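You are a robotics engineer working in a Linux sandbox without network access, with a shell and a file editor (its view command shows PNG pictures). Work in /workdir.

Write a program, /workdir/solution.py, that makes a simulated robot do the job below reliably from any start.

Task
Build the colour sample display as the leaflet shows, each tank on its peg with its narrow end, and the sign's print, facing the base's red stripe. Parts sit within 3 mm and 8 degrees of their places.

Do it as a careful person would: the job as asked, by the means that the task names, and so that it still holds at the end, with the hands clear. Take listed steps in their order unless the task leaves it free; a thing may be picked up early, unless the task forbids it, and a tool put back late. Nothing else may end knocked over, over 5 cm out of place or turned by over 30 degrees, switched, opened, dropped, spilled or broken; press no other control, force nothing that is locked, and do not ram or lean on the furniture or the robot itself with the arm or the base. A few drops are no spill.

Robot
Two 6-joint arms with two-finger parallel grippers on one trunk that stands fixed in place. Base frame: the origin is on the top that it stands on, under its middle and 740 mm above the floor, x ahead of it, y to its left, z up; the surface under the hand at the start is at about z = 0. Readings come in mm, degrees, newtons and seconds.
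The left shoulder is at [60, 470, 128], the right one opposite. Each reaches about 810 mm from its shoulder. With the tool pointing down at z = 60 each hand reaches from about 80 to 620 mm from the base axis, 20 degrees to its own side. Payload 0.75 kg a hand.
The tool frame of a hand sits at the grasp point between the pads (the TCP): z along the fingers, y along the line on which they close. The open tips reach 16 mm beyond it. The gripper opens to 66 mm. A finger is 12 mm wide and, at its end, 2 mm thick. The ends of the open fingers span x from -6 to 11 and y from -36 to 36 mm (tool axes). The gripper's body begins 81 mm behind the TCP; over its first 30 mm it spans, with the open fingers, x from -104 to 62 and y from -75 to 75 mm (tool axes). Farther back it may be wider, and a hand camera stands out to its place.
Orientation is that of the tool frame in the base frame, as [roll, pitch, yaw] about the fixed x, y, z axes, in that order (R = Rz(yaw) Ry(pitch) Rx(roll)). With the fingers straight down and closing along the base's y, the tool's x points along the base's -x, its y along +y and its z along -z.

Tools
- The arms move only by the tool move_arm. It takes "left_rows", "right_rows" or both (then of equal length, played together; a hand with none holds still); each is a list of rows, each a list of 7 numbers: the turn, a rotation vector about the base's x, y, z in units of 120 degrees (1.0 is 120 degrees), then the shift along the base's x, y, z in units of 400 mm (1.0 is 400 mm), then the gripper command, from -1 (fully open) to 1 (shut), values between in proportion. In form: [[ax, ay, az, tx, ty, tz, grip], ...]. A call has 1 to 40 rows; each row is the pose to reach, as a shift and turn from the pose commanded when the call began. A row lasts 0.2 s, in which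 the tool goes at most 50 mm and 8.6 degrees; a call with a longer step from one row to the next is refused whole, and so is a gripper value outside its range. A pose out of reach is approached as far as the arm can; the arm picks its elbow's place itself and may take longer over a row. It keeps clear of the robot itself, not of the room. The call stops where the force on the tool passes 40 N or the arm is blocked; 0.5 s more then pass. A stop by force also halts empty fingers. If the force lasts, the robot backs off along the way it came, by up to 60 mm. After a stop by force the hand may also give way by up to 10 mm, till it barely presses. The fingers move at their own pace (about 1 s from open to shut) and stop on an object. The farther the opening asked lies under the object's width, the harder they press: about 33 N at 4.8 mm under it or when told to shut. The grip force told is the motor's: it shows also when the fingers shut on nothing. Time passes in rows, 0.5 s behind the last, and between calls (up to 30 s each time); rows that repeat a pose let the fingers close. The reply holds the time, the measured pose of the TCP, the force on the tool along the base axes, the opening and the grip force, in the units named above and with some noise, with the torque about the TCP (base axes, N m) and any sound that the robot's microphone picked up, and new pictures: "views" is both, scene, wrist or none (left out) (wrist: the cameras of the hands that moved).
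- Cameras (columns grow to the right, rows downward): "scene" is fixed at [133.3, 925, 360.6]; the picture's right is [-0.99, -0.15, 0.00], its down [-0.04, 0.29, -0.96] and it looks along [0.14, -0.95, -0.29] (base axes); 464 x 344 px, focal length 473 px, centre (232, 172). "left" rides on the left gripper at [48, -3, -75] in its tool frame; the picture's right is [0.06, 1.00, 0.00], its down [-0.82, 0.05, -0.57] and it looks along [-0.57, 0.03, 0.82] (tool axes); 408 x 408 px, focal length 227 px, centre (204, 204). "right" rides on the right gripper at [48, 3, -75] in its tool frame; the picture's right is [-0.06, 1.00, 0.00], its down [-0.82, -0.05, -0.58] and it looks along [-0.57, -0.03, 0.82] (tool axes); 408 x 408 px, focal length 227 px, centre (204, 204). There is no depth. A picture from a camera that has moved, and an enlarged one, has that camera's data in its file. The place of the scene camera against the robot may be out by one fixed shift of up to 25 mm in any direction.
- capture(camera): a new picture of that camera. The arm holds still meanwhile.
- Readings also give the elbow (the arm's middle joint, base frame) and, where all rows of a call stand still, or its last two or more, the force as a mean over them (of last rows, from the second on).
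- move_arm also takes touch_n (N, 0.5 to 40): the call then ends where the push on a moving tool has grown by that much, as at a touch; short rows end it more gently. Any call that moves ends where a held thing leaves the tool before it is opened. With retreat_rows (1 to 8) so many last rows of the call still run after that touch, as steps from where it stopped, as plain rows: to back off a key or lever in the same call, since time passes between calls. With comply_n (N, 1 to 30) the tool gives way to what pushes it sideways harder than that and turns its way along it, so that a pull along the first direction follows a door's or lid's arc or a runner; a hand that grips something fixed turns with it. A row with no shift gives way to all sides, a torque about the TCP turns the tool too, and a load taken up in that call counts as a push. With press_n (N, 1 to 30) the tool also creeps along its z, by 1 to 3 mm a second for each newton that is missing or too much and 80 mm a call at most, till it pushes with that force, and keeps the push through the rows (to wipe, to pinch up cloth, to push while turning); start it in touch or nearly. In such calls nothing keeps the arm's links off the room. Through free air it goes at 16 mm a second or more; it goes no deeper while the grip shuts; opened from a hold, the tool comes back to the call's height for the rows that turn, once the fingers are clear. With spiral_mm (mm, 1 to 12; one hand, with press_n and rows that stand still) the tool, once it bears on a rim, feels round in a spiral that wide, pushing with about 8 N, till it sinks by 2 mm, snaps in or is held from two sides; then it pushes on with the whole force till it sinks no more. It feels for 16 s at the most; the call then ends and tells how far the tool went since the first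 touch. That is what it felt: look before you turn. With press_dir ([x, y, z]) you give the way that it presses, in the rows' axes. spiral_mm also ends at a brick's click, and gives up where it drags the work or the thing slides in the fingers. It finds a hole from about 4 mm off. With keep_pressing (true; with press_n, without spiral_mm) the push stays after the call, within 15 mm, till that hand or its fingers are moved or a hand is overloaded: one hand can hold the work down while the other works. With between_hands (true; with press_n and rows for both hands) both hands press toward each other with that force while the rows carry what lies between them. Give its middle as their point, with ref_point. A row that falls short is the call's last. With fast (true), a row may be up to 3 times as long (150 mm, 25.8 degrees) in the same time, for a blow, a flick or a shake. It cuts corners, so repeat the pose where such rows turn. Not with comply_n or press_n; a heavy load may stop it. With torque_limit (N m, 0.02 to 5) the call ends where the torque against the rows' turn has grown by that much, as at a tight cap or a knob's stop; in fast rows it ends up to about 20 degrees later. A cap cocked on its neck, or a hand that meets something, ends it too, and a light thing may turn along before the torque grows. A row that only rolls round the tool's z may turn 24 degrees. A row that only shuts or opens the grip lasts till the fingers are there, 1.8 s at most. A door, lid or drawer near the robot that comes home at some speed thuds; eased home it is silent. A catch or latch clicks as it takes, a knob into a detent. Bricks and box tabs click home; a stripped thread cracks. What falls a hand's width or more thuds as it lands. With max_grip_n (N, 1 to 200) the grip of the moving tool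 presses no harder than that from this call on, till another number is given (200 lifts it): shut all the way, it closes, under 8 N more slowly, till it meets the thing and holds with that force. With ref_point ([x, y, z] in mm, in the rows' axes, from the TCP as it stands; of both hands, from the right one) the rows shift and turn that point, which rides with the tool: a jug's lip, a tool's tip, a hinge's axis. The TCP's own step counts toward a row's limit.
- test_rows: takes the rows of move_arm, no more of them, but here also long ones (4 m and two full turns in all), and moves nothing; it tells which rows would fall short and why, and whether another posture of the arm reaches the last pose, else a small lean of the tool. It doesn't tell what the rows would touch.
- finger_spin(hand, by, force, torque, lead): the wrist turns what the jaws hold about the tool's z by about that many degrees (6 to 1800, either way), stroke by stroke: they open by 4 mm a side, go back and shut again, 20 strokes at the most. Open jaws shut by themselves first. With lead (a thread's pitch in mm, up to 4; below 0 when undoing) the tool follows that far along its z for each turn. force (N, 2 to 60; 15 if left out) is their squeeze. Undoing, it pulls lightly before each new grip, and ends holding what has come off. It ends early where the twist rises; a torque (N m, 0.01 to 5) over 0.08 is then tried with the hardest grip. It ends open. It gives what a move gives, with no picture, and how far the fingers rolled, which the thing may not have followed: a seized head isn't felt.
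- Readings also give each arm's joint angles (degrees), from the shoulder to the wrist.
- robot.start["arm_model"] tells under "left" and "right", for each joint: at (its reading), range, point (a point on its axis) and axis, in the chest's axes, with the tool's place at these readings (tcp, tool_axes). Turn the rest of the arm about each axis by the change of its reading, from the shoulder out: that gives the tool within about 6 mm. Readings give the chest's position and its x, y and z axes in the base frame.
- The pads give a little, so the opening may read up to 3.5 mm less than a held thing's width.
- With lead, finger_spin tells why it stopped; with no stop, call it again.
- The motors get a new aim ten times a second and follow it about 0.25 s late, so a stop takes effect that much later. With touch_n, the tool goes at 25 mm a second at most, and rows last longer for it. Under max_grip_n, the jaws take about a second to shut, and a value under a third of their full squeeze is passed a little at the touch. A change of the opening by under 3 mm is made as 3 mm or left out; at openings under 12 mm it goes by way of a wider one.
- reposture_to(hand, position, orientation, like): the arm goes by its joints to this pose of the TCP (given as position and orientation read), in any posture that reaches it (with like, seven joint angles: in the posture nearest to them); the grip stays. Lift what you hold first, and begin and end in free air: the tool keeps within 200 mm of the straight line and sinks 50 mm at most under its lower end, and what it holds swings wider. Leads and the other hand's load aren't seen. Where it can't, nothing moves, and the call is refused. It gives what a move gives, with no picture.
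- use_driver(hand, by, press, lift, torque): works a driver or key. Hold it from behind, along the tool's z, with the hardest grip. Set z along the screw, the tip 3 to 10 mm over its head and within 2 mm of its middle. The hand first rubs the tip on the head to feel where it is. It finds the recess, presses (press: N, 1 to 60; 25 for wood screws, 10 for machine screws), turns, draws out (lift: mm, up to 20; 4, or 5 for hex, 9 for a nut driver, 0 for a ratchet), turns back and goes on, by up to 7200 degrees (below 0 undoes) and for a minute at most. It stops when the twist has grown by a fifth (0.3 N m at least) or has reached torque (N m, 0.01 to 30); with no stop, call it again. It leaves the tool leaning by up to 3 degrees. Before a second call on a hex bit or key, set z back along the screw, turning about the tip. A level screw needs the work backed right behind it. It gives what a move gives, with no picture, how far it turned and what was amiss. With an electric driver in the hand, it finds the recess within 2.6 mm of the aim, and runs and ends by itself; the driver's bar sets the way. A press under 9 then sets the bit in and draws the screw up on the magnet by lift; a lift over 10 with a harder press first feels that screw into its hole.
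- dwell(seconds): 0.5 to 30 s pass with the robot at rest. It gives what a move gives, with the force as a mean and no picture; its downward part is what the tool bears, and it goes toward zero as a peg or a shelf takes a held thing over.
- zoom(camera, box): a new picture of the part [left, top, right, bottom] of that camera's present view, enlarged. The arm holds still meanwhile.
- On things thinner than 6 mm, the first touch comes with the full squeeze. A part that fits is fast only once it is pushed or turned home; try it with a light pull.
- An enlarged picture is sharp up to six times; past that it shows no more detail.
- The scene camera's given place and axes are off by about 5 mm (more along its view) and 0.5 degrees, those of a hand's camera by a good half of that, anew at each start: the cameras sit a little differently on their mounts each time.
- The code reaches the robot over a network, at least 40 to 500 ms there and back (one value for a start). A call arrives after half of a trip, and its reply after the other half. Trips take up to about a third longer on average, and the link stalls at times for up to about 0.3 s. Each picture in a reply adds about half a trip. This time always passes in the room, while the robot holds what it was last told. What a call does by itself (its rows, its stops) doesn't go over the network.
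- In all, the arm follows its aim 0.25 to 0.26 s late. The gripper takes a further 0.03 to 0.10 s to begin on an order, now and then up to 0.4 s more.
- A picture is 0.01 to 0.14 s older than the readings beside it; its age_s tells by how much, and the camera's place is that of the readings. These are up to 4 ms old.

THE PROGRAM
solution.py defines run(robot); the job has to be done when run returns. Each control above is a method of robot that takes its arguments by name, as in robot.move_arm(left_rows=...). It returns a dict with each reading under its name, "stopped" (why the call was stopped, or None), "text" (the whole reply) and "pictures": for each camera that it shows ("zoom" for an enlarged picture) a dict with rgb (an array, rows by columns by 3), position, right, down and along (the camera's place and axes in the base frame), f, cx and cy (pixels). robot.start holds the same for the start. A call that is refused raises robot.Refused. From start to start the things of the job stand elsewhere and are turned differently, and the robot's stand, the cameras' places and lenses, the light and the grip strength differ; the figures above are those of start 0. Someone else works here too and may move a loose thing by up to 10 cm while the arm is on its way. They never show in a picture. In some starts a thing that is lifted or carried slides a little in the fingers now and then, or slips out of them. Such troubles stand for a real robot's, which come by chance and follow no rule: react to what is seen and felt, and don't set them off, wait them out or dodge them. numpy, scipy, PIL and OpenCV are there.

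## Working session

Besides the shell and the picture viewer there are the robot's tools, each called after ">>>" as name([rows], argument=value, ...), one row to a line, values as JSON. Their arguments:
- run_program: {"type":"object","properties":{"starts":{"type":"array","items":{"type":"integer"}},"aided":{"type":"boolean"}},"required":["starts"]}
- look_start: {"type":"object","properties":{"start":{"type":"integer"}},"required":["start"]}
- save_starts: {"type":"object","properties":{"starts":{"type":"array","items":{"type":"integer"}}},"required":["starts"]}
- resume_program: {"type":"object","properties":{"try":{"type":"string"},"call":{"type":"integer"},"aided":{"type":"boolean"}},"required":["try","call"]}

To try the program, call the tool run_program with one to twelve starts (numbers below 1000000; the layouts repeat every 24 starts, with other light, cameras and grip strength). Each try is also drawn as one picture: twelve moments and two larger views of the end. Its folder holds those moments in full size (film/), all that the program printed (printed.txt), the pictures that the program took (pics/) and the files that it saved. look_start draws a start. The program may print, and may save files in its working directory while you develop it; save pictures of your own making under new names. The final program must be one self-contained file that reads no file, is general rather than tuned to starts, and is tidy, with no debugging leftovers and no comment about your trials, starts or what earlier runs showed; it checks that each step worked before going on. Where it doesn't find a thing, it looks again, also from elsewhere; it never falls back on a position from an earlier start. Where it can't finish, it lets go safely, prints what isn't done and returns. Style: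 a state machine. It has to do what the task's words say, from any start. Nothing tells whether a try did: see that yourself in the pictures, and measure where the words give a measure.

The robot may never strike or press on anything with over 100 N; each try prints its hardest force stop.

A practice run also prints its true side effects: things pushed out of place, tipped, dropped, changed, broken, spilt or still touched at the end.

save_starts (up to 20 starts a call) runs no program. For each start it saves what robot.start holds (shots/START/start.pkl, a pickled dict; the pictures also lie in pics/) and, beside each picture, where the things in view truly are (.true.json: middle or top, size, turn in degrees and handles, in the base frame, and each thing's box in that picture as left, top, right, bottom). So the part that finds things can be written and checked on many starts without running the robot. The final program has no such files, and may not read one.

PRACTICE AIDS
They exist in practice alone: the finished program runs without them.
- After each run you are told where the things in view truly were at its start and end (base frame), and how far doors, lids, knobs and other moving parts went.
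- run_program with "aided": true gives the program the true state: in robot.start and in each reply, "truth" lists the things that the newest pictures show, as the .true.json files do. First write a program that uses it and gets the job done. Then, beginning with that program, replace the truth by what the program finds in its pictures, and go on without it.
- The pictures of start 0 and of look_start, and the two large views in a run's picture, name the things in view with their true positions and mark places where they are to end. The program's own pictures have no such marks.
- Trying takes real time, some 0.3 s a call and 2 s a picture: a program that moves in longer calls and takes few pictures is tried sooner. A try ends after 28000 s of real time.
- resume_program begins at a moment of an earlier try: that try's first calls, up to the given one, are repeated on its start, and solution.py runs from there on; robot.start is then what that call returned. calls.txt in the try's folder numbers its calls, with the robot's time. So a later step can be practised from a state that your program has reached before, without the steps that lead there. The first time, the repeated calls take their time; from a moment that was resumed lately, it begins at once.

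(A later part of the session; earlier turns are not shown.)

```bash
cd /workdir; cat src/f_cell.py; cat src/a_geom.py
```

```text
# ----------------------------------------------------------------------------------------------
# The work cell: what stands where, getting about in it, and looking at it
# ----------------------------------------------------------------------------------------------
MARGIN, FLOOR_MARGIN = 16.0, 45.0
LEVERS = np.array([9.0, 10, 7, 4, 4, 2.5])  # mm that the hand goes for a degree of each joint
HAND_REACH = np.array([(-120, 0, 60), (120, 0, 60), (0, 78, -90), (0, -78, -90)])
UNSEEN_TABLE = solid_shape(grid((-60, 800), (-700, 900), (0, 110)), grid((580, 900), (260, 900), (0, 320)))
UNSEEN_LEAFLET = solid_shape(np.vstack([grid((460, 800), (-270, 320), [0]), grid((645, 800), (-270, 320), [270])]))
POSTER_ROLLS = grid((-165, 0), (930, 1500), (0, 320))
WALLS = solid_shape(grid((0, 200), (-200, 2000), (0, 900)), grid((-2000, 200), (-200, 0), (0, 900)), POSTER_ROLLS)
CLUTTER = solid_shape(grid((150, 900), (0, 600), (0, 80)))
NEAREST_CORNER = np.array([735.0, -580, 0])


class Thing:
    """Something on the table. T is None while its pose is unknown; it was picked from source, and last known near."""

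    def __init__(self, name, shape, colour, T=None):
        self.name, self.shape, self.colour, self.T = name, shape, colour, T
        self.kind, self.holder, self.place, self.seated = KINDS.get(shape), None, None, False
        self.source = self.near = None

    @property
    def body(self):
        return self.shape, self.T if self.holder is None else self.holder.tool @ inv(self.holder.grasp)

    def solids(self, colour=None):
        """Its solids; given a colour, only those that may show it."""
        shape, T = self.body
        if colour in (None, 'printed', *SHADES) and shape is not RACK or self.colour in ('printed', colour):
            return [apply(T, solid) for solid in shape.solids]
        return [apply(T, STRIPE)] * (shape is BASE and colour == 'red')


class Cell:
    """Both arms and what is known of the things."""

    def __init__(self, robot):
        self.robot = robot
        self.arms = self.left, self.right = Arm(robot, 'left'), Arm(robot, 'right')
        self.left.other, self.right.other = self.right, self.left
        self.base, self.rack = Thing('base', BASE, 'black'), Thing('rack', RACK, 'wood')
        self.leaflet, self.sign = Thing('leaflet', LEAFLET, 'printed'), Thing('sign', SIGN, 'teal')
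        self.panels = [Thing('side panel', PANEL, 'pale') for _ in range(2)]
        self.shelves = [Thing('shelf', SHELF, 'white') for _ in range(2)]
        self.tanks = [Thing(colour + ' tank', TANK, colour) for colour in UPPER_ROW + LOWER_ROW]
        self.parts = self.panels + self.shelves + self.tanks + [self.sign]
        places = ([(x, 9, 0) for x in SLOTS] + [(0, -36, 36), (0, 28, 74)]
                  + [(x, y, z) for y, z in ((28, 74), (-36, 36)) for x in PEGS] + [(0, 70, 76)])
        for part, place in zip(self.parts, places):
            part.place = pose(place)
        self.things = [self.base, self.rack, self.leaflet] + self.parts
        self.walls = Thing('walls', WALLS, 'printed', pose(NEAREST_CORNER))
        self.room = [Thing('fixtures', FIXTURES, 'printed', np.eye(4)), self.walls]
        self.rng = np.random.default_rng(0)

    @property
    def racked(self):
        """The parts that have not been taken from the rack, with their poses in it."""
        return {part: P for part, P in zip(self.panels + [self.sign], IN_RACK) if part.source is None}

    def free_arms(self, point):
        """The arms that hold nothing, the nearest to the point first."""
        return sorted((arm for arm in self.arms if arm.part is None), key=lambda arm: norm(arm.shoulder - point))

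    def move_display(self, T):
        self.base.T = T
        for part in self.parts:
            if part.seated:
                part.T = T @ part.place

    def bodies(self, *skip):
        return [thing.body for thing in self.things if thing.T is not None and thing not in skip]

    def known(self, *skip):
        """The room and the things that have been located."""
        things = self.room + [thing for thing in self.things if thing.T is not None and thing not in skip]
        if self.rack.T is not None:
            things.append(Thing('clutter', CLUTTER, 'printed', pose((self.rack.T[1, 3] + 92) * Y)))
        return things

    def obstacles(self, *skip):
        """All that is known, and whatever may be where nothing has been located yet."""
        unseen = [UNSEEN_TABLE] * (self.rack.T is None) + [UNSEEN_LEAFLET] * (self.leaflet.T is None)
        return [thing.body for thing in self.known(*skip)] + [(shape, np.eye(4)) for shape in unseen]

    def landing(self, part):
        """Where a part that has left the fingers is to be looked for first: at its source, or else right below."""
        if norm((part.T - part.source)[:2, 3]) < 40:
            return part.source
        poses = shifted(part.T, -np.outer(np.arange(0, 500), Z))
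        spheres = placed(poses, np.pad(part.shape.skin, ((0, 0), (0, 1))))
        return poses[(np.minimum(gaps(spheres, self.bodies(part)), heights(spheres)) < 0.5).argmax()]

    def clearance(self, arm, qs, alone=False):
        """For each joint vector, the room round the arm and its load. MARGIN is enough to travel."""
        load = None if arm.part is None else apply(inv(arm.grasp), arm.part.shape.skin)
        spheres = arm.spheres(qs, arm.opening, load)
        room = np.minimum(gaps(spheres, self.obstacles(arm.part)), heights(spheres) * MARGIN / FLOOR_MARGIN)
        room = np.min([room, arm.own_gaps(qs, arm.opening, load)] + [40 * effort(qs - q) for q in arm.bumps], 0)
        return room if alone else np.minimum(room, gaps(spheres, arm.other.bodies(), 60.0) / 2)

    # Getting about
    def passable(self, arm, a, b, ends):
        """Whether the straight way between two joint vectors is clear. Next to the route's ends, less room will do."""
        qs = np.linspace(a, b, int((abs(b - a) * LEVERS).sum() / 18) + 2)
        corners = apply(arm.forward(qs), HAND_REACH)
        need = MARGIN
        for q, room in ends:
            away = np.linalg.norm(corners - apply(arm.forward(q), HAND_REACH), axis=2).max(1)
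            need = np.minimum(need, room - 1.5 + 0.15 * np.maximum(away - 30, 0))
        return all((self.clearance(arm, qs[k::4]) >= need[k::4]).all() for k in (2, 0, 1, 3) if k < len(qs))

    def vias(self, arm, start, goal):
        """Joint vectors worth passing through: first those that lead up and away from the ends, then any."""
        def hoisted(q, angle):
            return q + angle * np.array([0, -1, 0, 0, 1, 0])

        yield goal
        for step in (1, 2, 3.5, 6):
            for q in (start, goal):
                tool = arm.tool_at(q)
                yield hoisted(q, 5 * step)
                yield from (arm.joints_for(T) for T in (shifted(tool, 35 * step * Z), tool @ pose(-35 * step * Z)))
                around = arm.joints_for(shifted(tool, 25 * step * unit(self.rng.standard_normal((24, 3)))))
                yield around[self.clearance(arm, around).argmax()]
            yield hoisted((start + goal) / 2, 7 * step)
        for _ in range(150):
            shares = np.clip(self.rng.normal(self.rng.random(), 0.4, 6), 0, 1)
            yield hoisted(start + (goal - start) * shares + self.rng.normal(0, 12, 6), self.rng.uniform(0, 35))

    def route(self, arm, goal):
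        """Joint vectors that lead to the goal through free air, or None. Ways are grown from both ends."""
        def extended(ways, q):
            nearest = sorted(ways, key=lambda way: effort(way[-1] - q))[:2]
            return next((way + [q] for way in nearest if self.passable(arm, way[-1], q, ends)), None)

        def shortened(way):
            k = next(k for k in range(len(way) - 1, 0, -1) if k == 1 or self.passable(arm, way[0], way[k], ends))
            return [way[k]] + (shortened(way[k:]) if k < len(way) - 1 else [])

        ends = list(zip((arm.q, goal), self.clearance(arm, np.array([arm.q, goal]))))
        trees = [[arm.q]], [[goal]]
        for q in self.vias(arm, arm.q, goal):
            out, back = (extended(ways, q if q is goal else np.clip(q, LOW + 2, HIGH - 2)) for ways in trees)
            if out and back:
                return shortened(out + back[-2::-1])
            for ways, way in zip(trees, (out, back)):
                if way and q is not goal:
                    ways.append(way)
        return None

    def travel(self, arm, goal):
        """Takes the arm to a joint vector, after parking the other arm if that is in the way. False if it can't."""
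        if abs(goal - arm.q).max() < 1:
            return True
        crowded = gaps(arm.spheres(goal[None], MAX_OPENING), arm.other.bodies(), 60.0)[0] < 2 * MARGIN
        way = None if crowded and arm.other.part is None else self.route(arm, goal)
        if way is None and arm.other.part is None and abs(arm.other.q - PARKED).max() > 5:
            arm.other.drive(self.route(arm.other, PARKED) or [])
            way = self.route(arm, goal)
        arm.drive(way or [])
        return way is not None

    # Looking
    def look(self, arm, points=None):
        """A view from the arm's camera, enlarged round the points if any are given."""
        box = None if points is None else arm.box_round(points)
        if box is None:
            picture = self.robot.capture(camera=arm.name)['pictures'][arm.name]
        else:
            picture = self.robot.zoom(camera=arm.name, box=box)['pictures']['zoom']
        return View(arm, picture)

    def viewpoints(self, arm, targets, distances, count):
        """Free joint vectors from which the camera has one of the target points before it, at such a distance."""
        size = 3000
        yaw, lean, roll = (self.rng.uniform(*limits, size) for limits in ((-180, 180), (-40, 65), (-35, 35)))
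        R = upright(yaw, lean, roll)
        sight = R @ unit(np.array([-0.15, 0, 1]))
        eyes = self.rng.choice(targets, size) - sight * self.rng.uniform(*distances, (size, 1))
        tools = pose(eyes - R @ arm.mount[:3, 3], R)
        tools = tools[arm.room(tools) > 7][:3 * count]
        if not len(tools):
            return []
        qs = arm.joints_for(tools)
        qs = qs[np.argsort(effort(qs - arm.q) * self.rng.random(len(qs)))][:2 * count]
        return qs[self.clearance(arm, qs, alone=arm.other.part is None) >= MARGIN][:count]

    def go_to_best(self, arm, qs, worth):
        """Goes to the viewpoint whose camera is worth most, given the way there. False if none can be reached."""
        values = np.array([worth(Camera(arm, q)) / (1 + effort(q - arm.q) / 25) for q in qs])
        return any(values[k] > 0 and self.travel(arm, qs[k]) for k in np.argsort(-values)[:4])

    def look_from_best(self, arm, qs, worth, points=None):
        return self.look(arm, points) if self.go_to_best(arm, qs, worth) else None


def effort(turns):
    """Roughly the seconds that such turns of the joints take."""
    return np.linalg.norm(turns * [1.2, 1.3, 1.1, 1, 1, 1], axis=-1) / 40
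"""Builds the colour sample display with two soft arms and their hand cameras.

The arms first calibrate themselves on the base. Every part is then found by its colour, measured by fitting its
outline, picked, measured again against its seat, crept into place and checked. Builder holds the state machine.
"""
import collections
import copy
import itertools

import cv2
import numpy as np
from scipy.linalg import block_diag, eigh
from scipy.optimize import least_squares
from scipy.spatial import ConvexHull
from scipy.spatial.transform import Rotation

cv2.setNumThreads(1)

# ----------------------------------------------------------------------------------------------
# Rigid motions. A pose is a 4x4 matrix, lengths are in mm, angles in degrees.
# ----------------------------------------------------------------------------------------------
X, Y, Z = np.eye(3)
RAD = np.pi / 180


def turn_about(axis, angle):
    angle = np.asarray(angle) * RAD
    i, j = (axis + 1) % 3, (axis + 2) % 3
    R = np.zeros(angle.shape + (3, 3))
    R[..., axis, axis] = 1
    R[..., i, i] = R[..., j, j] = np.cos(angle)
    R[..., j, i] = np.sin(angle)
    R[..., i, j] = -R[..., j, i]
    return R


def rx(angle):
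    return turn_about(0, angle)


def ry(angle):
    return turn_about(1, angle)


def rz(angle):
    return turn_about(2, angle)


def pose(p=(0, 0, 0), R=np.eye(3)):
    T = np.zeros(np.broadcast_shapes(np.shape(p)[:-1], R.shape[:-2]) + (4, 4))
    T[..., :3, :3], T[..., :3, 3], T[..., 3, 3] = R, p, 1
    return T


def inv(T):
    return np.linalg.inv(T)


def apply(T, points):
    shift = T[:3, 3] if T.ndim == 2 else T[:, None, :3, 3]
    return np.asarray(points, float) @ np.swapaxes(T[..., :3, :3], -1, -2) + shift


def nudge(T, x):
    """T turned by x[:3] about its own origin and shifted by x[3:], both in the outer axes."""
    return pose(T[..., :3, 3] + x[..., 3:], Rotation.from_rotvec(x[..., :3], degrees=True).as_matrix() @ T[..., :3, :3])


def motion(x, origin):
    """The motion that turns by x[:3] about origin and shifts by x[3:]."""
    return nudge(pose(origin), x) @ pose(-origin)


def difference(A, B):
    """The x for which nudge(B, x) is A."""
    turn = Rotation.from_matrix(A[..., :3, :3] @ np.swapaxes(B[..., :3, :3], -1, -2)).as_rotvec(degrees=True)
    return np.concatenate([turn, A[..., :3, 3] - B[..., :3, 3]], -1)


def shifted(T, shift):
    return pose(shift) @ T


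def norm(v):
    return float(np.linalg.norm(v))


def unit(v):
    return v / (np.linalg.norm(v, axis=-1, keepdims=True) + 1e-12)


def yaw_of(T):
    return np.degrees(np.arctan2(T[1, 0] - T[0, 1], T[0, 0] + T[1, 1]))


def tilt_of(T):
    return np.degrees(np.arccos(np.clip(T[2, 2], -1, 1)))


def level(T):
    """The upright axes that keep the heading of T's x or y, whichever lies flatter."""
    x, y = T[:3, 0], T[:3, 1]
    return rz(np.degrees(np.arctan2(x[1], x[0]) if abs(x[2]) < abs(y[2]) else np.arctan2(-y[0], y[1])))


def play(T, turn, shift, frame=None):
    """Spread of the pose T: rows of turns and shifts about the axes and origin of frame (else the outer axes)."""
    frame = pose(T[:3, 3]) if frame is None else frame
    axes = frame[:3, :3].T
    turns = axes * np.broadcast_to(turn, 3)[:, None]
    shifts = axes * np.broadcast_to(shift, 3)[:, None]
    return np.block([[turns, np.cross(turns * RAD, T[:3, 3] - frame[:3, 3])], [np.zeros((3, 3)), shifts]])


def grid(*axes):
    return np.array(list(itertools.product(*axes)), float)


def upright(yaw, lean=0.0, roll=0.0):
    """Tool axes with the fingers down and the camera looking towards yaw; lean tips the fingers that way."""
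    return rz(yaw) @ ry(-lean) @ rx(roll) @ np.diag([-1.0, 1, -1])


HALF_TURN = pose(R=rz(180))
```

```bash
cd /workdir; cat src/h_scout.py
```

```text
# ----------------------------------------------------------------------------------------------
# Scouting: surveying the table, and finding and measuring the things on it
# ----------------------------------------------------------------------------------------------
SPOTS = grid(np.arange(0, 800, 30), np.arange(-690, 470, 30), [15])
PRINTED_BAND = grid(range(-90, 91, 3), [0], range(38, 62, 3))


class Scout:
    """Takes the pictures of the table. views holds those of the survey. Once wary, it reckons with fallen things."""

    def __init__(self, cell):
        self.cell = cell
        self.views, self.plain, self.looked_last, self.wary = [], None, None, False

    def explore(self, arm, worth):
        """Looks over the spots that are worth most, and marks down those that were seen."""
        def seen(camera):
            ways = SPOTS - camera.eye
            ranges = np.linalg.norm(ways, axis=1)
            return camera.sees(SPOTS, 10) * np.clip(2.4 * -ways[:, 2] / ranges - 1.1, 0, 1) * (ranges < 650)

        cell = self.cell
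        arm.set_opening(MAX_OPENING)
        worth *= cell.walls.shape.distances(apply(inv(cell.walls.T), SPOTS)) > -110 * (cell.rack.T is None)
        near = worth * (np.linalg.norm(SPOTS - arm.shoulder, axis=1) < 720) + 1e-9
        qs = cell.viewpoints(arm, cell.rng.choice(SPOTS, 200, p=near / near.sum()), (330, 520), 70)
        view = cell.look_from_best(arm, qs, lambda camera: seen(camera) @ worth)
        if view is not None:
            worth *= 1 - 0.8 * seen(view) * unhidden(SPOTS + 15 * Z, view.eye, cell.bodies())
        return view

    def survey(self, arm, count):
        """Looks over the arm's own side of the table, and learns how its camera sees the wood."""
        worth = np.clip(1 - arm.side * SPOTS[:, 1] / 120, 0, 1)
        self.views += [view for view in (self.explore(arm, worth) for _ in range(count)) if view is not None]
        arm.wood = wood_tone([view for view in self.views if view.arm is arm] or [self.cell.look(arm)])

    # Calibrating
    def sight_base(self, view):
        """The base's fit in this one view, without any knowledge of its place; None if it doesn't show."""
        fits = []
        for contrast, T in hunt([view], KINDS[BASE], 'black', [], self.cell.rng)[:2]:
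            for guess in (T, T @ HALF_TURN):
                stripe = apply(guess, grid(range(-110, 111, 20), range(-95, -60, 4), [0]))
                if contrast > 0.3 and share_of(view, 'red', stripe) > 0.12:
                    fits.append(locate([view], BASE, guess, play(guess, (2.5, 2.5, 4), 9)))
        best = max(fits, key=lambda fit: fit.score, default=None)
        return best if best is not None and best.quality > 0.65 and best.found > 80 else None

    def first_sighting(self):
        """A calibration begun from the survey's sights of the base; None if there are none."""
        fits = {view: fit for view in self.views for fit in [self.sight_base(view)] if fit is not None}
        if not fits:
            return None
        calibration = Calibration(self.cell.arms, on_table(max(fits.values(), key=lambda fit: fit.score).T))
        for view, fit in fits.items():
            calibration.add(view, fit)
        calibration.solve()
        return calibration

    def sight_again(self, view, calibration):
        """Looks for the base where the calibration has it, and anywhere else if it doesn't show well there."""
        view.follow_calibration()
        spread = 1.3 * np.linalg.cholesky(calibration.doubt(view.arm, view.q[None])[0]).T
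        fits = [locate([view], BASE, calibration.base(), spread)]
        if fits[0].quality < 0.8 and view not in calibration.sightings:
            fits.append(self.sight_base(view))
        for fit in fits:
            if fit is not None and fit.quality > 0.65:
                calibration.add(view, fit)

    def calibrate(self, arm, calibration, count):
        """Adds sightings from the postures that tell most, till so many agree. False if they won't."""
        def worth(camera):
            covariance = expected_covariance(camera, BASE, base, []) + SIGHTING_NOISE
            whole = camera.sees(apply(base, KINDS[BASE].inside)).mean()
            return whole * np.linalg.slogdet(np.eye(6) + np.linalg.solve(covariance, doubts[bytes(camera.q)]))[1]

        for turn in range(1, 3 * count):
            base = calibration.base()
            qs = self.cell.viewpoints(arm, base[None, :3, 3], (235, 380), 60)
            doubts = dict(zip(map(bytes, qs), calibration.doubt(arm, qs))) if len(qs) else {}
            view = self.cell.look_from_best(arm, qs, worth)
            if view is not None:
                self.sight_again(view, calibration)
                calibration.solve()
            if turn % 4 == 0:
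                for view in [view for view in calibration.sightings if view.arm is arm]:
                    self.sight_again(view, calibration)
                calibration.solve()
            if turn >= count and calibration.agreement(arm) >= count:
                return True
        return False

    # What the survey shows
    def measure_walls(self):
        """Puts the walls where the table's wood ends."""
        def end(ends, lines):
            for reach, points in zip(ends, lines):
                wood = np.concatenate([colour_at(view, 'wood', points) for view in self.views])
                if wood.sum() < 0.5 * len(wood) + 2:
                    break
            return reach

        xs, ys = np.arange(740, 801, 10), np.arange(-585, -700, -10)
        self.cell.walls.T = pose((end(xs, [grid([x], range(-560, -380, 15), [0]) for x in xs]) - 5,
                                  end(ys, [grid(range(200, 700, 30), [y], [0]) for y in ys]) + 5, 0))

    def bare(self, points):
        """Which of these points are over plain wood."""
        size = np.ptp(TABLE, axis=0) // 5
        if self.plain is None:
            squares = grid(*(np.arange(low, high, 5) + 2.5 for low, high in TABLE.T), [0])
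            votes = np.zeros(len(squares))
            for view in self.views:
                seen = np.flatnonzero(view.sees(squares) & (unit(view.eye - squares)[:, 2] > 0.65))
                seen = seen[unhidden(squares[seen] + Z, view.eye, self.cell.bodies())]
                u, v = view.project(squares[seen]).round().astype(int).T
                smooth = view.edge_distances()[1][:, v, u].min(0) > 8
                votes[seen] += np.where(coloured(view, 'wood')[v, u] & smooth, 1, -2)
            self.plain = cv2.erode((votes > 0).reshape(size).astype(np.uint8), np.ones((3, 3), np.uint8))
        i, j = np.moveaxis(np.clip((points[..., :2] - TABLE[0]) // 5, 0, size - 1).astype(int), -1, 0)
        return self.plain[i, j] > 0

    # Finding things
    def identify(self, thing, views, decoys=()):
        """The likeliest pose at which the views show the thing's colour in its shape, or None."""
        cell, kind, fits = self.cell, thing.kind, []
        bodies = cell.bodies(thing)
        finds = hunt(views, kind, thing.colour, cell.known(thing) + list(decoys), cell.rng)
        for contrast, T in finds[:4]:
            if contrast > max(0.15, 0.6 * finds[0][0]) and not any(quality > 0.68 for _, quality, _ in fits):
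                clearest = sorted(views, key=lambda view: -clarity(view, kind, T, bodies))[:3]
                for guess in kind.ways_round(T):
                    fit = locate(clearest, kind.shape, guess, kind.spread(guess), bodies, 0.68)
                    fits.append((contrast, fit.quality - sunk(kind, fit.T, bodies), fit.T))
        fits = [(contrast + quality, T) for contrast, quality, T in fits
                if quality > 0.45 or self.wary and contrast > 0.5]
        return max(fits, key=lambda fit: fit[0], default=(0, None))[1]

    def recognise(self, thing, view, guesses, spread, fallen=False):
        """Whether the view shows the thing at about one of the guesses. If so, its pose is brought up to date."""
        def fits(poses):
            return [locate([view], thing.shape, T, spread(T), bodies, 0.75) for T in poses]

        kind, bodies = thing.kind, self.cell.bodies(thing)
        best = max(fits(guesses), key=lambda fit: fit.score)
        for _ in range(2 * fallen):
            if best.quality > kind.sure or not shows_colour(view, thing, best.T, bodies):
                break
            before, best = best, max([best] + fits(kind.upsets(best.T)), key=kind.merit)
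            if best is before:
                break
        least = 0.67 if fallen and thing.shape in (PANEL, SHELF, SIGN) else 0.55
        if best.quality < least or best.found < 20 or not shows_colour(view, thing, best.T, bodies):
            return False
        thing.T = best.T
        return True

    def look_closely(self, arm, thing):
        """A view from where the arm's camera best shows how the thing lies, or None if it can't get there."""
        def worth(camera):
            share = (camera.sees(inside) & unhidden(inside, camera.eye, bodies)).mean()
            return share ** 2 / (0.7 + pose_error(camera, shape, T, bodies, apply(T, shape.box)))

        cell, (shape, T) = self.cell, thing.body
        inside, bodies, size = apply(T, thing.kind.inside), cell.bodies(thing), norm(shape.box[0] - shape.middle)
        arm.set_opening(MAX_OPENING)
        qs = cell.viewpoints(arm, apply(T, [shape.middle]), (150 + 0.5 * size, 350 + 0.5 * size), 40)
        return cell.look_from_best(arm, qs, worth, round_about(thing, 25))

    def inspect(self, thing):
        """A close look at where the thing should be. Returns whether it is there, and the arm that looked."""
        for arm in self.cell.free_arms(apply(thing.T, thing.shape.middle)):
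            view = self.look_closely(arm, thing)
            if view is not None:
                self.looked_last = arm
                there = self.recognise(thing, view, thing.kind.ways_round(thing.T), thing.kind.spread, self.wary)
                if there and thing.shape is SIGN:
                    thing.T = print_side_right(view, thing.T)
                return there, arm
        return False, None

    def find(self, thing):
        """Makes sure where the thing is: looks where it was, else round there, else all over the table."""
        cell, misses, decoys = self.cell, [], {}
        worth = np.ones(len(SPOTS))
        for T in (thing.T, thing.near):
            if T is not None:
                worth += 10 * np.exp(-(np.linalg.norm((SPOTS - T[:3, 3])[:, :2], axis=1) / 170) ** 2)
        for turn in range(20):
            view = None
            if thing.T is not None:
                there, arm = self.inspect(thing)
                if there:
                    return True
                middle = apply(thing.T, thing.shape.middle)
                if any(norm(middle - miss) < 35 for miss in misses):
                    decoys[turn] = Thing('decoy', thing.shape, 'printed', thing.T)
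                misses += [middle] * (turn > 0)
                thing.T, view = None, arm and cell.look(arm)
            if view is None:
                spot = cell.rng.choice(SPOTS, p=worth ** 2 / (worth ** 2).sum())
                view = self.explore(cell.free_arms(spot)[0], worth)
            if view is not None:
                thing.T = self.identify(thing, [view], [decoys[since] for since in decoys if since > turn - 7])
        thing.T = None
        return False

    def find_rack(self):
        """Finds the rack by the parts that stand in it."""
        cell, racked = self.cell, self.cell.racked.items()
        stock = Thing('stock', Group([(part.shape, P) for part, P in racked]), 'teal', cell.rack.T)
        stock.kind = stock_kind(stock.shape)
        for thing in [cell.rack, *cell.racked]:
            thing.T = None
        if stock.T is None:
            stock.T = self.identify(stock, self.views)
        cell.rack.T = stock.T
        if self.find(stock):
            for part, P in racked:
                part.T = stock.T @ P
        cell.rack.T = stock.T
        return stock.T is not None


def on_table(T):
    """The base's pose T, set level on the table."""
    return pose(T[:3, 3] * (1, 1, 0) + BASE_TOP * Z, rz(yaw_of(T)))


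def round_about(thing, margin):
    shape, T = thing.body
    return apply(T, shape.box + margin * np.sign(shape.box - shape.middle))


def clarity(camera, kind, T, bodies):
    """How much of the shape the camera has in view, and how near and how squarely."""
    points = apply(T, kind.inside)
    way = camera.eye - points.mean(0)
    share = (camera.sees(points) & unhidden(points, camera.eye, bodies)).mean()
    return share ** 2 * way[2] / norm(way) ** 2


def sunk(kind, T, bodies):
    """The share of the shape that would be inside the table or the bodies."""
    points = apply(T, kind.inside)
    return (np.min([points[:, 2]] + [shape.distances(apply(inv(P), points)) for shape, P in bodies], 0) < -2.5).mean()


def colour_at(view, colour, points):
    """For those of the points that are in view, whether they have this colour."""
    u, v = view.project(points[view.sees(points)]).round().astype(int).T
    return coloured(view, colour)[v, u]


def share_of(view, colour, points):
    marks = colour_at(view, colour, points)
    return marks.sum() / (len(marks) + 1)


def shows_colour(view, thing, T, bodies):
    """Whether the thing's colour is there. The shade of flat parts goes with the angle, and the sign's hue as well."""
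    points = apply(T, thing.kind.inside)
    points = points[view.sees(points)]
    marks = unhidden(points, view.eye, bodies)
    if thing.shape in (TANK, PANEL, SHELF):
        marks &= colour_at(view, thing.colour if thing.shape is TANK else 'grey', points)
    return marks.sum() > 0.35 * (len(marks) + 1)


def print_side_right(view, T):
    """The sign's pose T, turned round if the face in view belies where its print is."""
    way = unit(view.eye - T[:3, 3]) @ -T[:3, 1]
    band = colour_at(view, 'teal', apply(T, PRINTED_BAND))
    if abs(way) > 0.3 and len(band) > 150 and (band.mean() > 0.97 if way > 0 else band.mean() < 0.8):
        return T @ HALF_TURN
    return T


def expected_covariance(camera, shape, T, others):
    """How well a picture from this camera would give the shape's pose."""
    points, normals = outline(camera, shape, T, others, 6)
    J = np.einsum('ni,nij->nj', normals, camera.jacobian(apply(T, points), T[:3, 3]))
    return np.linalg.inv(J.T @ J + 0.01 * np.eye(6))


def pose_error(camera, shape, T, others, points, axes=np.eye(3)):
    """By about how many mm along the axes a picture from this camera would misplace these points of the shape."""
    J = np.concatenate([np.cross(points[:, None] - T[:3, 3], axes) * RAD, np.tile(axes, (len(points), 1, 1))], 2)
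    return np.sqrt(np.einsum('nij,jk,nik', J, expected_covariance(camera, shape, T, others), J) / len(points))
```

```bash
cd /workdir; for f in x6 x8 x9 x12 x7 w2 replay; do echo "=== $f"; cat dev/$f.py; done
```

```text
=== x6
# development harness: traces what the program does
import time,pickle,traceback,os
np.set_printoptions(precision=1,suppress=True,linewidth=220)
TR=open('trace.txt','w');CTX={'t':0,'n':0}
def say(*a): print(f"[{CTX['n']} {CTX['t']:.0f}s]",*a,file=TR,flush=True)
class Rec2(Recorder):
    def _put(s,name,kw,r):
        if name!='start': CTX['n']+=1
        CTX['t']=r.get('time',CTX['t']);CTX['last']=r;CTX.setdefault('tr',{}).update({'display base':t for t in r.get('truth') or [] if 'display base' in t['name']});super()._put(name,kw,r)
def wrap(owner,name,after=None,before=None):
    f=owner[name] if isinstance(owner,dict) else getattr(owner,name)
    def g(*a,**k):
        if before: before(*a,**k)
        t=time.process_time();r=f(*a,**k)
        if after: after(r,time.process_time()-t,*a,**k)
        return r
    g.__name__=name
    if isinstance(owner,dict): owner[name]=g
    else: setattr(owner,name,g)
def P(T): return 'None' if T is None else f'{T[:3,3]} y{yaw_of(T):.1f} t{tilt_of(T):.1f}'
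def snapshot(b):
    c=b.cell
    return dict(arms=[{k:getattr(a,k) for k in('errors','slop','wood','grasp','q','aim','grip','opening','way_out')}|{'part':a.part and c.things.index(a.part)}|(dict(held=a.hold.grasp,width=a.hold.width,firm=a.hold.firm) if a.hold else {}) for a in c.arms],
                things=[(t.T,t.seated) for t in c.things],walls=c.walls.T,part=b.part and c.things.index(b.part),plain=b.scout.plain,more=[(t.source,t.near) for t in c.things])
def instrument(robot,b):
    c=b.cell
    for st in 'survey calibrate take_stock choose_part find_part find_display find_rack make_plan pick hand_over relay seat put_aside review finish'.split():
        if hasattr(Builder,st): wrap(Builder,st,before=lambda s,st=st:(robot.note('state',st,CTX['n'],snapshot(s)),say('==',st,s.part.name if s.part else '') if st not in('choose_part','make_plan') else 0))
    wrap(Builder,'recover',before=lambda s,e:say('!!! SETBACK',e,'openings',[a.opening for a in c.arms]))
    def looked(v,t,cell,arm,points=None): v.n=CTX['n'];robot.note('view',arm.name,v.q,arm.opening,arm.other.q,arm.other.opening,v.n,snapshot(b))
    wrap(Cell,'look',looked)
    wrap(Scout,'identify',lambda r,t,s,th,V,*a:say(' identify',th.name,P(r),f'{t:.1f}s'))
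    wrap(Scout,'recognise',lambda r,t,s,th,v,G,*a:say(' recognise',th.name,r,P(th.T),'d',difference(th.T,G[0]),'q',CTX['q'][CTX['q0']:],f'{t:.1f}s'),lambda *a:CTX.update(q0=len(CTX['q'])))
    CTX['q']=[]
    def located(f,t,V,shape,T,*a,**k):
        CTX['q'].append(round(float(f.quality),2))
        if c.base.T is not None: robot.note('fit',[getattr(v,'n',0) for v in V],[v.T for v in V],next((n for n in('PANEL','SHELF','SIGN','TANK','BASE','LEAFLET') if globals()[n] is shape),'GROUP'),T,f.T,f.quality,CTX['n'])
        CTX.setdefault('fits',[]).append((f,T))
    wrap(globals(),'locate',located)
    def measured(G,t,g,part,place,views,sp):
        F=CTX['fits'][CTX['f0']:];rel=difference(inv(G.place)@G.T,np.eye(4));f=G.fit
        robot.note('measure',c.things.index(part),f.T,G.place,CTX['n'])
        say('  gauge',' '.join(f'a{x.quality:.2f}/{x.found:.0f}/{norm(apply(x.T@inv(T),f.T[:3,3])-f.T[:3,3]):.1f}' for x,T in F[:len({v.arm for v in views})]),f'q {f.quality:.2f}/{f.found:.0f} slid',difference(f.T,CTX['T0']),'rel',rel,'true',TRUE(part,G.T),len(views),f"sx {np.sqrt(G.place[:3,0]@f.covariance[3:,3:]@G.place[:3,0]):.2f}",f'{t:.1f}s')
    def TRUE(part,T):
        key={PANEL:'side panel',SHELF:'pegged',SIGN:'header'}.get(part.shape,part.colour+' sample');tr=CTX.get('tr',{})
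        ts=[t for t in CTX['last'].get('truth') or [] if key in t['name']]
        if not ts or 'display base' not in tr: return ''
        t=min(ts,key=lambda t:norm(np.array(t['centre'])-apply(T,part.shape.middle)));bs=tr['display base'];B=pose(np.array(bs['centre'])+10*Z,rz(bs['yaw']))
        return apply(inv(B),t['centre'])-apply(part.place,np.array([0,0,13.4]) if part.shape is TANK else part.shape.middle),t['tilt']
    wrap(Gauge,'gauge',measured,lambda g,part,*a:CTX.update(f0=len(CTX.get('fits',[])),T0=part.body[1]))
    wrap(Gauge,'confirm',lambda r,t,*a:say('  confirm',r))
    wrap(Planner,'plan',lambda p,t,s,part:say(' plan',None if p is None else (f'{p.cost:.1f}',p.hold.arm.name,'H' if p.taker else 'D' if p.rest is None else f'R{tilt_of(p.goal):.0f}',p.hold.width,apply(p.hold.grasp,PAD),f'lean {180-tilt_of(p.hold.grasp):.0f}',f'goal {p.goal[:3,3]}'),f'{t:.1f}s'))
    def mark(*a,**k): CTX['n0']=CTX['n']
    wrap(Arm,'settle',lambda r,t,a,T,k,up,tol,**kw:say('  settle',CTX['n']-CTX['n0'],f'steps, off {r:.1f} F {a.force@up:.1f}'),mark)
    wrap(Arm,'press',lambda r,t,a,T,k:say('  press',CTX['n']-CTX['n0'],'steps',a.misses(T,k,Z)[0].mean(0),f'{a.misses(T,k,Z)[1]:.1f}','F',a.force),mark)
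    wrap(Hands,'close_on',lambda r,t,h,p,T,hold,*a:say('  closed',hold.arm.opening))
    wrap(Gauge,'post_observer',lambda r,t,*a:say('  observer',r,f'{t:.1f}s'))
    wrap(Scout,'calibrate',lambda r,t,s,arm,cal,n:say(' calibrated',arm.name,r,cal.agreement(arm),sum(v.arm is arm for v in cal.sightings),P(cal.base())))
    wrap(Scout,'measure_walls',lambda r,t,s:say(' walls',c.walls.T[:2,3]))
    wrap(Cell,'travel',lambda r,t,*a:r or say('  travel failed',f'{t:.1f}s'))
def run(robot):
    robot=Rec2(robot);b=Builder(robot);instrument(robot,b)
    if 'cell' in globals().get('HOOKS',{}): HOOKS['cell'](robot,b)
    try: b.run()
    except Exception: traceback.print_exc(file=TR);raise
    finally: robot.note('state','end',CTX['n'],snapshot(b));say('END',sum(p.seated for p in b.cell.parts),f'cpu {time.process_time():.0f}')
def _fih(r,t,part,view,spread):
    F=CTX['fits'][CTX['f1']:];say('  in hand',r,[(round(float(f.quality),2),difference(f.T,T)) for f,T in F])
wrap(globals(),'find_in_hand',_fih,lambda *a:CTX.update(f1=len(CTX.get('fits',[]))))
=== x8
def forced(robot,b,which):
    c=b.cell;rng=np.random.default_rng(int(robot.start['left_position'][0]*10+robot.start['right_position'][0]*1000));todo=which(c,rng);pick=Hands.pick
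    def picked(s,part,hold):
        pick(s,part,hold);a=hold.arm
        if part in todo:
            todo.remove(part)
            for _ in range(50):
                tool=nudge(shifted(a.tool,rng.uniform(0,55)*Z),np.r_[rng.normal(0,14 if part.shape is TANK else 3,2),0,rng.normal(0,10,2),0])
                if a.room(tool)>3 and c.clearance(a,a.joints_for(tool)[None])[0]>6: a.go(tool,0.5);break
            say('FORCED DROP',part.name,P(part.body[1]));a.set_opening(opening_for(hold.width));a.set_opening(0);s.check_grip(a)
    Hands.pick=picked
=== x9
HOOKS={'cell':lambda robot,b:forced(robot,b,lambda c,rng:[c.tanks[k] for k in rng.permutation(8)[:3]])}
=== x12
def with_truth(robot,b):
    def truth(s,*a):
        p=b.part
        if p is not None and p.shape is TANK and b.scout.wary: say('   truth',[(t['centre'],t['yaw'],t['tilt']) for t in CTX['last'].get('truth') or [] if p.colour+' sample' in t['name']],'believed',None if p.T is None else apply(p.T,TANK.middle))
    wrap(Scout,'recognise',lambda *a:truth(*a))
HOOKS={'cell':with_truth}
=== x7
def collide(robot,b):
    c=b.cell;a=c.right;a.follow(PARKED[None]);out=[];rng=c.rng
    for i in range(100000):
        if len(out)>=1100: break
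        if len(out)<700: r,az=rng.uniform(105,200),rng.uniform(-50,110)*RAD;p=a.shoulder*(1,1,0)+(r*np.cos(az),r*np.sin(az),rng.uniform(5,220))
        else: p=rng.uniform((40,-220,5),(200,60,250))
        T=pose(p,upright(rng.uniform(-180,180),rng.uniform(-45,55),rng.uniform(-35,35)))
        if a.room(T)<3: continue
        x=difference(T,a.forward(a.aim))/([120]*3+[400]*3)
        try: r=robot._r.test_rows(right_rows=[[*map(float,x),-1.0]])
        except robot.Refused as e: say(e);continue
        out.append((T,a.inverse(T),r['text']))
    pickle.dump(out,open('collide.pkl','wb'))
def drops(robot,b):
    c=b.cell;rng=np.random.default_rng(int(robot.start['left_position'][0]*10))
    def true(part): return next((t for t in CTX['last'].get('truth') or [] if part.colour+' sample' in t['name']),None)
    for part in c.tanks:
        for trial in range(4):
            try:
                b.part=part
                if not b.scout.find(part): break
                hs=[(a,b.planner.usable(a,part,part.T,FITTINGS[TANK].holds[0])) for a in c.arms];hs=[(a,h) for a,h in hs if len(h.poses)]
                if not hs: break
                a,h=min(hs,key=lambda x:x[1].costs[0]);b.hands.pick(part,h.hold(a))
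                spot=next(T for T in b.planner.spots(part,[a]) if b.planner.can_leave(a,part,T) and gaps(placed(T[None],np.zeros((1,4))),c.obstacles(part),99)[0]>45)
                for _ in range(50):
                    tool=nudge(shifted(spot@a.grasp,rng.uniform(70,130)*Z),np.r_[rng.normal(0,12+12*trial,2),0,0,0,0])
                    if a.room(tool)>5 and c.clearance(a,a.joints_for(tool)[None])[0]>10: break
                b.hands.reach(a,tool);a.way_out=None;T0=part.body[1];b.hands.let_go(a);robot.dwell(seconds=2);part.T=spot
                t=None
                for k in range(3):
                    qs=c.viewpoints(a,part.T[None,:3,3],(300,420) if t is None else (170,330),40)
                    v=c.look_from_best(a,qs,lambda cam:rng.random(),None if t is None else round_about(part,25));t=true(part) or t
                    if t: part.T=pose(np.array(t['centre'])*(1,1,0),rz(t['yaw']))
                    if t and t['tilt']<10: break
                say('DROP',part.name,f'h {T0[2,3]:.0f} tilt {tilt_of(T0):.0f}',t,t and norm(t['centre'][:2]-T0[:2,3]))
                if t is None or t['tilt']>10:
                    for k in range(3):
                        c.look_from_best(a,c.viewpoints(a,part.T[None,:3,3],(170,330),40),lambda cam:rng.random(),round_about(part,25))
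                        robot.note('fallen',c.things.index(part),CTX['n'],true(part))
                    break
            except (Setback,StopIteration) as e:
                say('setback',e)
                for a in c.arms:
                    if a.part: b.hands.let_go(a)
                    b.hands.withdraw(a)
def hook(robot,b):
    if abs(robot.start['left_position'][0]-287.5)<0.3 and abs(robot.start['right_position'][0]-318.2)<0.3: b.survey=lambda:collide(robot,b)
    else: b.choose_part=lambda:drops(robot,b)
HOOKS={'cell':hook}
=== w2
from replay import *
from PIL import Image
np.set_printoptions(precision=2,suppress=True,linewidth=200)
R=Run(sys.argv[1]);ims=[]
for n in map(int,sys.argv[2:]):
    V=[R.view(n-1),R.view(n)];c=R.cell;part=c.sign;G=Gauge(c);place=c.base.T@part.place
    held=part.holder is not None
    if held: sp=expect_slide(part)
    else: part.T=place;sp=play(place,(1,1,2),(1.5,1,.5),place)
    g=G.gauge(part,place,V,sp);ax=place[:3,0]
    print(n,held,'rel',difference(inv(g.place)@g.T,np.eye(4)),'sx',np.sqrt(ax@g.fit.covariance[3:,3:]@ax).round(2),'place shift',(inv(place)@g.place)[:3,3])
    ims+=[Image.fromarray(v.rgb).resize((380,380)) for v in V]
S=Image.new('RGB',(380*4,380*((len(ims)+3)//4)))
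for i,im in enumerate(ims): S.paste(im,(380*(i%4),380*(i//4)))
S.save('../tmp/v.png')
=== replay
"""rebuilds cell state and views from a run's log"""
from fake import *
class Run:
    def __init__(s,run):
        s.L=log.read(run);s.start=int(str(run).split('_')[1]);s.calls=[None];s.views={};s.states=[];s.measures=[];s.fits=[]
        for n,k,r in s.L[1:]:
            if n!='note': s.calls.append((n,k,r))
            elif k[0]=='view': s.views[k[6]]=k
            elif k[0]=='state': s.states.append(k)
            elif k[0]=='measure': s.measures.append(k)
            elif k[0]=='fit': s.fits.append(k)
        f=Fake(0);f.start=s.L[0][2];f.r=dict(f.start);s.robot=f;s.cell=Cell(f)
    def restore(s,snap,c=None):
        c=c or s.cell
        for t,(T,seated) in zip(c.things,snap['things']): t.T,t.seated,t.holder=T,seated,None
        for a,d in zip(c.arms,snap['arms']):
            for k,v in d.items():
                if k!='part': setattr(a,k,v)
            a.part=None if d['part'] is None else c.things[d['part']]
            if a.part:
                a.part.holder=a;G=a.grasp;y=np.round(G[:3,1]);Rr=Rotation.align_vectors([y],[G[:3,1]])[0].as_matrix()@G[:3,:3];p=apply(G,PAD)*(1-abs(y))
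                a.hold=Hold(a,d.get('held',pose(p-Rr@PAD,Rr)),d['width'],d.get('firm',True))
        for t,m in zip(c.things,snap.get('more',[])): t.source,t.near=m[:2]
        c.walls.T=snap['walls'];s.part=None if snap['part'] is None else c.things[snap['part']];s.plain=snap['plain']
        return c
    def view(s,n):
        k=s.views[n];c=s.restore(k[7]);a=c.left if k[1]=='left' else c.right
        v=View(a,list(s.calls[n][2]['pictures'].values())[0]);v.truth=s.calls[n][2].get('truth');v.n=n;return v
    def truth(s,n,name):
        return [t for t in s.calls[n][2].get('truth') or [] if name in t['name']]
```

```bash
cd /workdir; cat src/e_find.py; cat dev/rec.py; cat dev/build.py; cat dev/lib.py
```

```text
# ----------------------------------------------------------------------------------------------
# Finding things by their colour. Hues are log(red/green) and log(blue/green), relative to the table's wood.
# ----------------------------------------------------------------------------------------------
HUES = {'wood': (0.02, -0.03), 'grey': (-0.15, 0.27), 'blue': (-0.40, 0.80), 'purple': (0.25, 0.85),
        'red': (0.85, 0.33), 'orange': (0.52, -0.38), 'yellow': (0.05, -0.85), 'green': (-0.78, -0.17),
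        'teal': (-0.90, 0.32)}
SHADES = {'black': (-9, -0.35), 'white': (-0.3, 9), 'pale': (-0.6, 9)}


def tones(rgb):
    logs = np.log(cv2.GaussianBlur(rgb.astype(np.float32), (0, 0), 1) + 8)
    return np.dstack([logs[..., 0] - logs[..., 1], logs[..., 2] - logs[..., 1], logs.mean(2)])


def wood_tone(views):
    """How the table looks to the camera that took these views."""
    pixels = np.vstack([tones(view.rgb)[::3, ::3][view.blind[::3, ::3] == 0] for view in views])
    wood = np.median(pixels[abs(pixels[:, 0] - pixels[:, 1] - 0.55) < 0.33], axis=0)
    for _ in range(3):
        wood = np.median(pixels[np.linalg.norm(pixels[:, :2] - wood[:2], axis=1) < 0.12], axis=0)
    return wood


def coloured(view, colour):
    """The view's pixels of that colour."""
    if view.hues is None:
        tone = tones(view.rgb) - view.arm.wood
        hues = np.array(list(HUES.values()), np.float32)
        likeness = np.clip(tone[..., :2], (-0.9, -0.75), 0.9) @ hues.T - (hues ** 2).sum(1) / 2
        view.hues, view.shade = likeness.argmax(2).astype(np.uint8), tone[..., 2]
    if colour == 'printed':
        return ~coloured(view, 'wood')
    if colour in SHADES:
        return coloured(view, 'grey') & (view.shade > SHADES[colour][0]) & (view.shade < SHADES[colour][1])
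    return view.hues == list(HUES).index(colour)


def lying(shape, *turns):
    """The poses in which the shape, so turned, rests on the table with its middle over the origin."""
    return [pose(-R @ shape.middle * (1, 1, 0) - (shape.corners @ R[2]).min() * Z, R) for R in turns]


def probes(shape, section, step, count=40):
    """Points on the shape and just round it, in the plane of its broadest section."""
    steps = np.arange(-70, 71) * step
    points = apply(section, grid(steps, steps, [0]))
    solid = (shape.distances(points) < 0).reshape(len(steps), -1).astype(np.uint8)
    order = np.random.default_rng(0).permutation(len(points))
    inward, outward = (cv2.distanceTransform(mask, cv2.DIST_L2, 3).ravel()[order] for mask in (solid, 1 - solid))
    points = points[order]
    return (np.vstack([points[inward > 3.5][:15], points[(inward > 1.5) & (inward < 3.5)][:count - 15]]),
            points[(outward > 2) & (outward < 4.5)][:count])


class Kind:
    """How a shape is found: its probes, the poses in which it may rest, and how far off a find may be."""
    sure = 0.86

    def __init__(self, shape, inside_and_around, rests, turn, shift, two_ways=False, area=TABLE):
        self.shape, (self.inside, self.around), self.rests = shape, inside_and_around, np.array(rests)
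        self.turn, self.shift = np.broadcast_to(turn, 3), np.broadcast_to(shift, 3)
        self.two_ways, self.area = two_ways, area

    def spread(self, T):
        return play(T, self.turn, self.shift, pose(apply(T, self.shape.middle), level(T)))

    def ways_round(self, T):
        """T, and T turned round if the colour's patch doesn't tell the two apart."""
        middle = pose(apply(T, self.inside.mean(0)))
        return [T, middle @ HALF_TURN @ inv(middle) @ T][:1 + self.two_ways]

    def upsets(self, T):
        """Other ways up in which the shape may lie about there after a fall."""
        return []

    def merit(self, fit):
        return fit.score


class ShelfKind(Kind):
    """The plain underside fits the pegged face as well, so both ways up are always tried."""
    sure = np.inf

    def upsets(self, T):
        return [T @ pose(-6 * Z, rx(180))]

    def merit(self, fit):
        return fit.score + 40 * (tilt_of(fit.T) < 90)


class TankKind(Kind):
    """A tank is hunted as if it stood. It may also lie on its side or its back, with its narrow end dipping."""

    def spread(self, T):
        if tilt_of(T) < 45:
            return super().spread(T)
        return play(T, (4, 10, 12), (4, 4, 0.8), pose(apply(T, TANK.middle), level(T)))

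    def upsets(self, T):
        rests = lying(TANK, np.eye(3), *(rx(8) @ ry(side * roll) for roll in (102, 132, 165) for side in (-1, 1)))
        return [P @ rest for P in self.ways_round(pose(apply(T, TANK.middle) * (1, 1, 0), level(T))) for rest in rests]

    def merit(self, fit):
        return fit.quality + 0.04 * (tilt_of(fit.T) < 45)


def hunt(views, kind, colour, things, rng):
    """Poses at which the kind covers pixels of the colour and no more, as (contrast, pose)."""
    area, maps = kind.area, []
    for view in views:
        mine = coloured(view, colour)
        hidden = view.mask([solid for thing in things for solid in thing.solids()])
        alike = view.mask([solid for thing in things for solid in thing.solids(colour)])
        unknown = (view.blind | cv2.dilate(alike, np.ones((5, 5), np.uint8)) | hidden & ~mine) > 0
        mine = cv2.morphologyEx((mine & ~unknown).astype(np.uint8), cv2.MORPH_OPEN, np.ones((2, 2), np.uint8))
        pixels = np.argwhere(mine)[:, ::-1]
        spots, rays = view.on_plane(pixels, 20), unit(view.rays(pixels))
        rays = rays[((spots[:, :2] > area[0]) & (spots[:, :2] < area[1])).all(1) & (rays[:, 2] < -0.5)]
        if len(rays) > 12:
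            layers = cv2.GaussianBlur(np.dstack([mine, ~unknown]).astype(np.float32), (0, 0), 1.2)
            layers[[0, -1]] = layers[:, [0, -1]] = 0
            maps.append((view, layers, np.c_[np.broadcast_to(view.eye, rays.shape), rays]))
    if not maps:
        return []
    seeds = np.vstack([seeds for _, _, seeds in maps])

    def contrast(poses):
        points = apply(poses, np.vstack([kind.inside, kind.around])).astype(np.float32)
        sums = 0
        for view, layers, _ in maps:
            local = (points - view.eye.astype(np.float32)) @ view.T[:3, :3].astype(np.float32)
            scale = np.float32(view.f) / np.maximum(local[..., 2], 1)
            u, v = (local[..., k] * scale + np.float32(view.centre[k]) for k in range(2))
            sums = sums + cv2.remap(layers, u, v, cv2.INTER_LINEAR)
        inside, around = (part.mean(1) for part in np.split(sums, [len(kind.inside)], 1))
        return inside[:, 0] / (inside[:, 1] + 0.25) - around[:, 0] / (around[:, 1] + 0.05)

    def leaders(poses, count):
        poses = poses[((poses[:, :2, 3] > area[0]) & (poses[:, :2, 3] < area[1])).all(1)]
        poses, chosen = poses[np.argsort(-contrast(poses))] if len(poses) else poses, []
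        while len(poses) and len(chosen) < count:
            chosen.append(poses[0])
            alike = (poses[:, :3, :3] * poses[0, :3, :3]).sum((1, 2)) > 1 + 2 * np.cos(30 * RAD)
            poses = poses[~alike | (np.linalg.norm(poses[:, :3, 3] - poses[0, :3, 3], axis=1) > 0.4 * size)]
        return np.array(chosen).reshape(-1, 4, 4)

    count, size, middle = 4000, norm(kind.shape.box[0] - kind.shape.middle), pose(kind.shape.middle)
    poses = pose(R=rz(rng.uniform(-180, 180, count))) @ rng.choice(kind.rests, count)
    points = np.einsum('nij,nj->ni', poses[:, :3], np.c_[rng.choice(kind.inside, count), np.ones(count)])
    eyes, rays = np.split(rng.choice(seeds, count), 2, 1)
    poses = shifted(poses, eyes + rays * (points - eyes)[:, 2:] / rays[:, 2:] - points)
    reach = np.r_[[6 * kind.turn[:2].min()] * 2, 60, size, size, 4 * kind.shift[2]]
    for step in np.geomspace(0.3, 0.02, 10):
        best = leaders(poses, 12)
        poses = np.repeat(best @ middle, 50, 0)
        jitter = step * reach * rng.standard_normal((len(poses), 6)) * rng.random((len(poses), 1))
        poses = np.vstack([best, nudge(poses, jitter) @ inv(middle)])
    poses = leaders(poses, 6)
    return list(zip(contrast(poses), poses)) if len(poses) else []


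def on_leaflet(xs, ups):
    return apply(pose((0, 1, 2), rx(55)), grid(xs, ups, [0]))


def stock_kind(shape):
    """The parts in the rack are found together, by the sign's colour."""
    return Kind(shape, [apply(IN_RACK[2], points) for points in probes(SIGN, pose(R=rx(90)), 2.5)],
                [pose(RACK_TOP * Z)], (0.5, 0.5, 2), (6, 6, 1), True)


STRIPE = rectangle(0, -78.6, 0.5, 129, 6)
KINDS = {kind.shape: kind for kind in (
    Kind(BASE, probes(BASE, pose(-5 * Z), 3), [pose(BASE_TOP * Z)], (0.2, 0.2, 3), (6, 6, 0.7), True),
    Kind(LEAFLET, (on_leaflet((-198, -180, -90, 0, 90, 180, 198), (12, 35, 80, 150)), np.vstack([
        on_leaflet((-226, 226), (0, 15, 30, 50, 75)), grid(range(-200, 201, 40), [-13], [0])])),
        [pose((0, -95, 0))], (0.5, 0.2, 4), (12, 9, 1.5), area=np.array([(400, -300), (800, 300)])),
    ShelfKind(SHELF, probes(SHELF, pose(-3 * Z), 2.5),
              [pose(6 * Z), pose(22 * Z), pose(15 * Z, ry(5)), pose(20 * Z, rx(17))], (7, 3, 2), (5, 4, 4)),
    Kind(PANEL, probes(PANEL, pose(R=ry(90)), 2, 120), lying(PANEL, *ry([-90, -78, 78, 90]))
         + [shifted(T, RACK_TOP * Z) for T in lying(PANEL, *ry([-90, -57, -38, -22, 22, 38, 57, 90]))], 6, 6),
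    Kind(SIGN, probes(SIGN, pose(R=rx(90)), 2), lying(SIGN, rx(90), rx(-90)), 3, 4),
    TankKind(TANK, probes(TANK, pose(11 * Z), 1.6), [np.eye(4)], (0.3, 0.3, 10), (4, 4, 0.25), True))}
class Recorder:
    """development only: logs every call"""
    def __init__(s, robot):
        s._r = robot; s.start = robot.start; s.Refused = robot.Refused
        s._f = open('log.pkl', 'wb'); s._put('start', {}, robot.start)
    def _put(s, name, kw, r):
        import pickle, zlib
        d = dict(r)
        d['pictures'] = {c: {**{k: v for k, v in p.items() if k != 'rgb'}, 'crc': zlib.crc32(p['rgb'][::7, ::7].tobytes())} for c, p in r.get('pictures', {}).items()}
        pickle.dump((name, kw, d), s._f); s._f.flush()
    def note(s, *a):
        import pickle
        pickle.dump(('note', a, {}), s._f); s._f.flush()
    def __getattr__(s, name):
        def call(**kw):
            r = getattr(s._r, name)(**kw); s._put(name, kw, r); return r
        return call
import sys,glob
src=''.join(open(f).read() for f in sorted(glob.glob('/workdir/src/*.py')))
if len(sys.argv)>1:
    src+='\n\n'+open('/workdir/dev/rec.py').read()+''.join('\n\n'+open(a).read() for a in sys.argv[1:])
open('/workdir/solution.py','w').write(src)
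import sys,glob,os
sys.path[:0]=['/workdir/dev','/workdir/tmp']
exec(compile(''.join(open(f).read() for f in sorted(glob.glob('/workdir/src/*.py'))),'/workdir/tmp/all.py','exec'))
open('/workdir/tmp/all.py','w').write(''.join(open(f).read() for f in sorted(glob.glob('/workdir/src/*.py'))))
import log,time,pickle,json
from mont import mont
np.set_printoptions(precision=2,suppress=True,linewidth=200)
def camT(p):
    u,_,v=np.linalg.svd(np.array([p['right'],p['down'],p['along']],float).T);return pose(p['position'],u@v)
def draw(view,bodies,k=1,others=(),sp=4):
    im=cv2.resize(view.rgb,None,fx=k,fy=k,interpolation=cv2.INTER_CUBIC)
    for i,(sh,T) in enumerate(bodies):
        P,n=outline(view,sh,T,[b for j,b in enumerate(bodies) if j!=i]+list(others),sp)
        if not len(P): continue
        uv=view.project(apply(T,P));o,w=view.edges_across(uv,n,2)
        for u,oo,ww in zip(uv,o,w):
            x,y=np.round((u+.5)*k-.5).astype(int);im[y:y+1+(k>1),x:x+1+(k>1)]=(0,255,0) if ww>.3 and abs(oo)<1.2 else (255,0,255)
    return im
```

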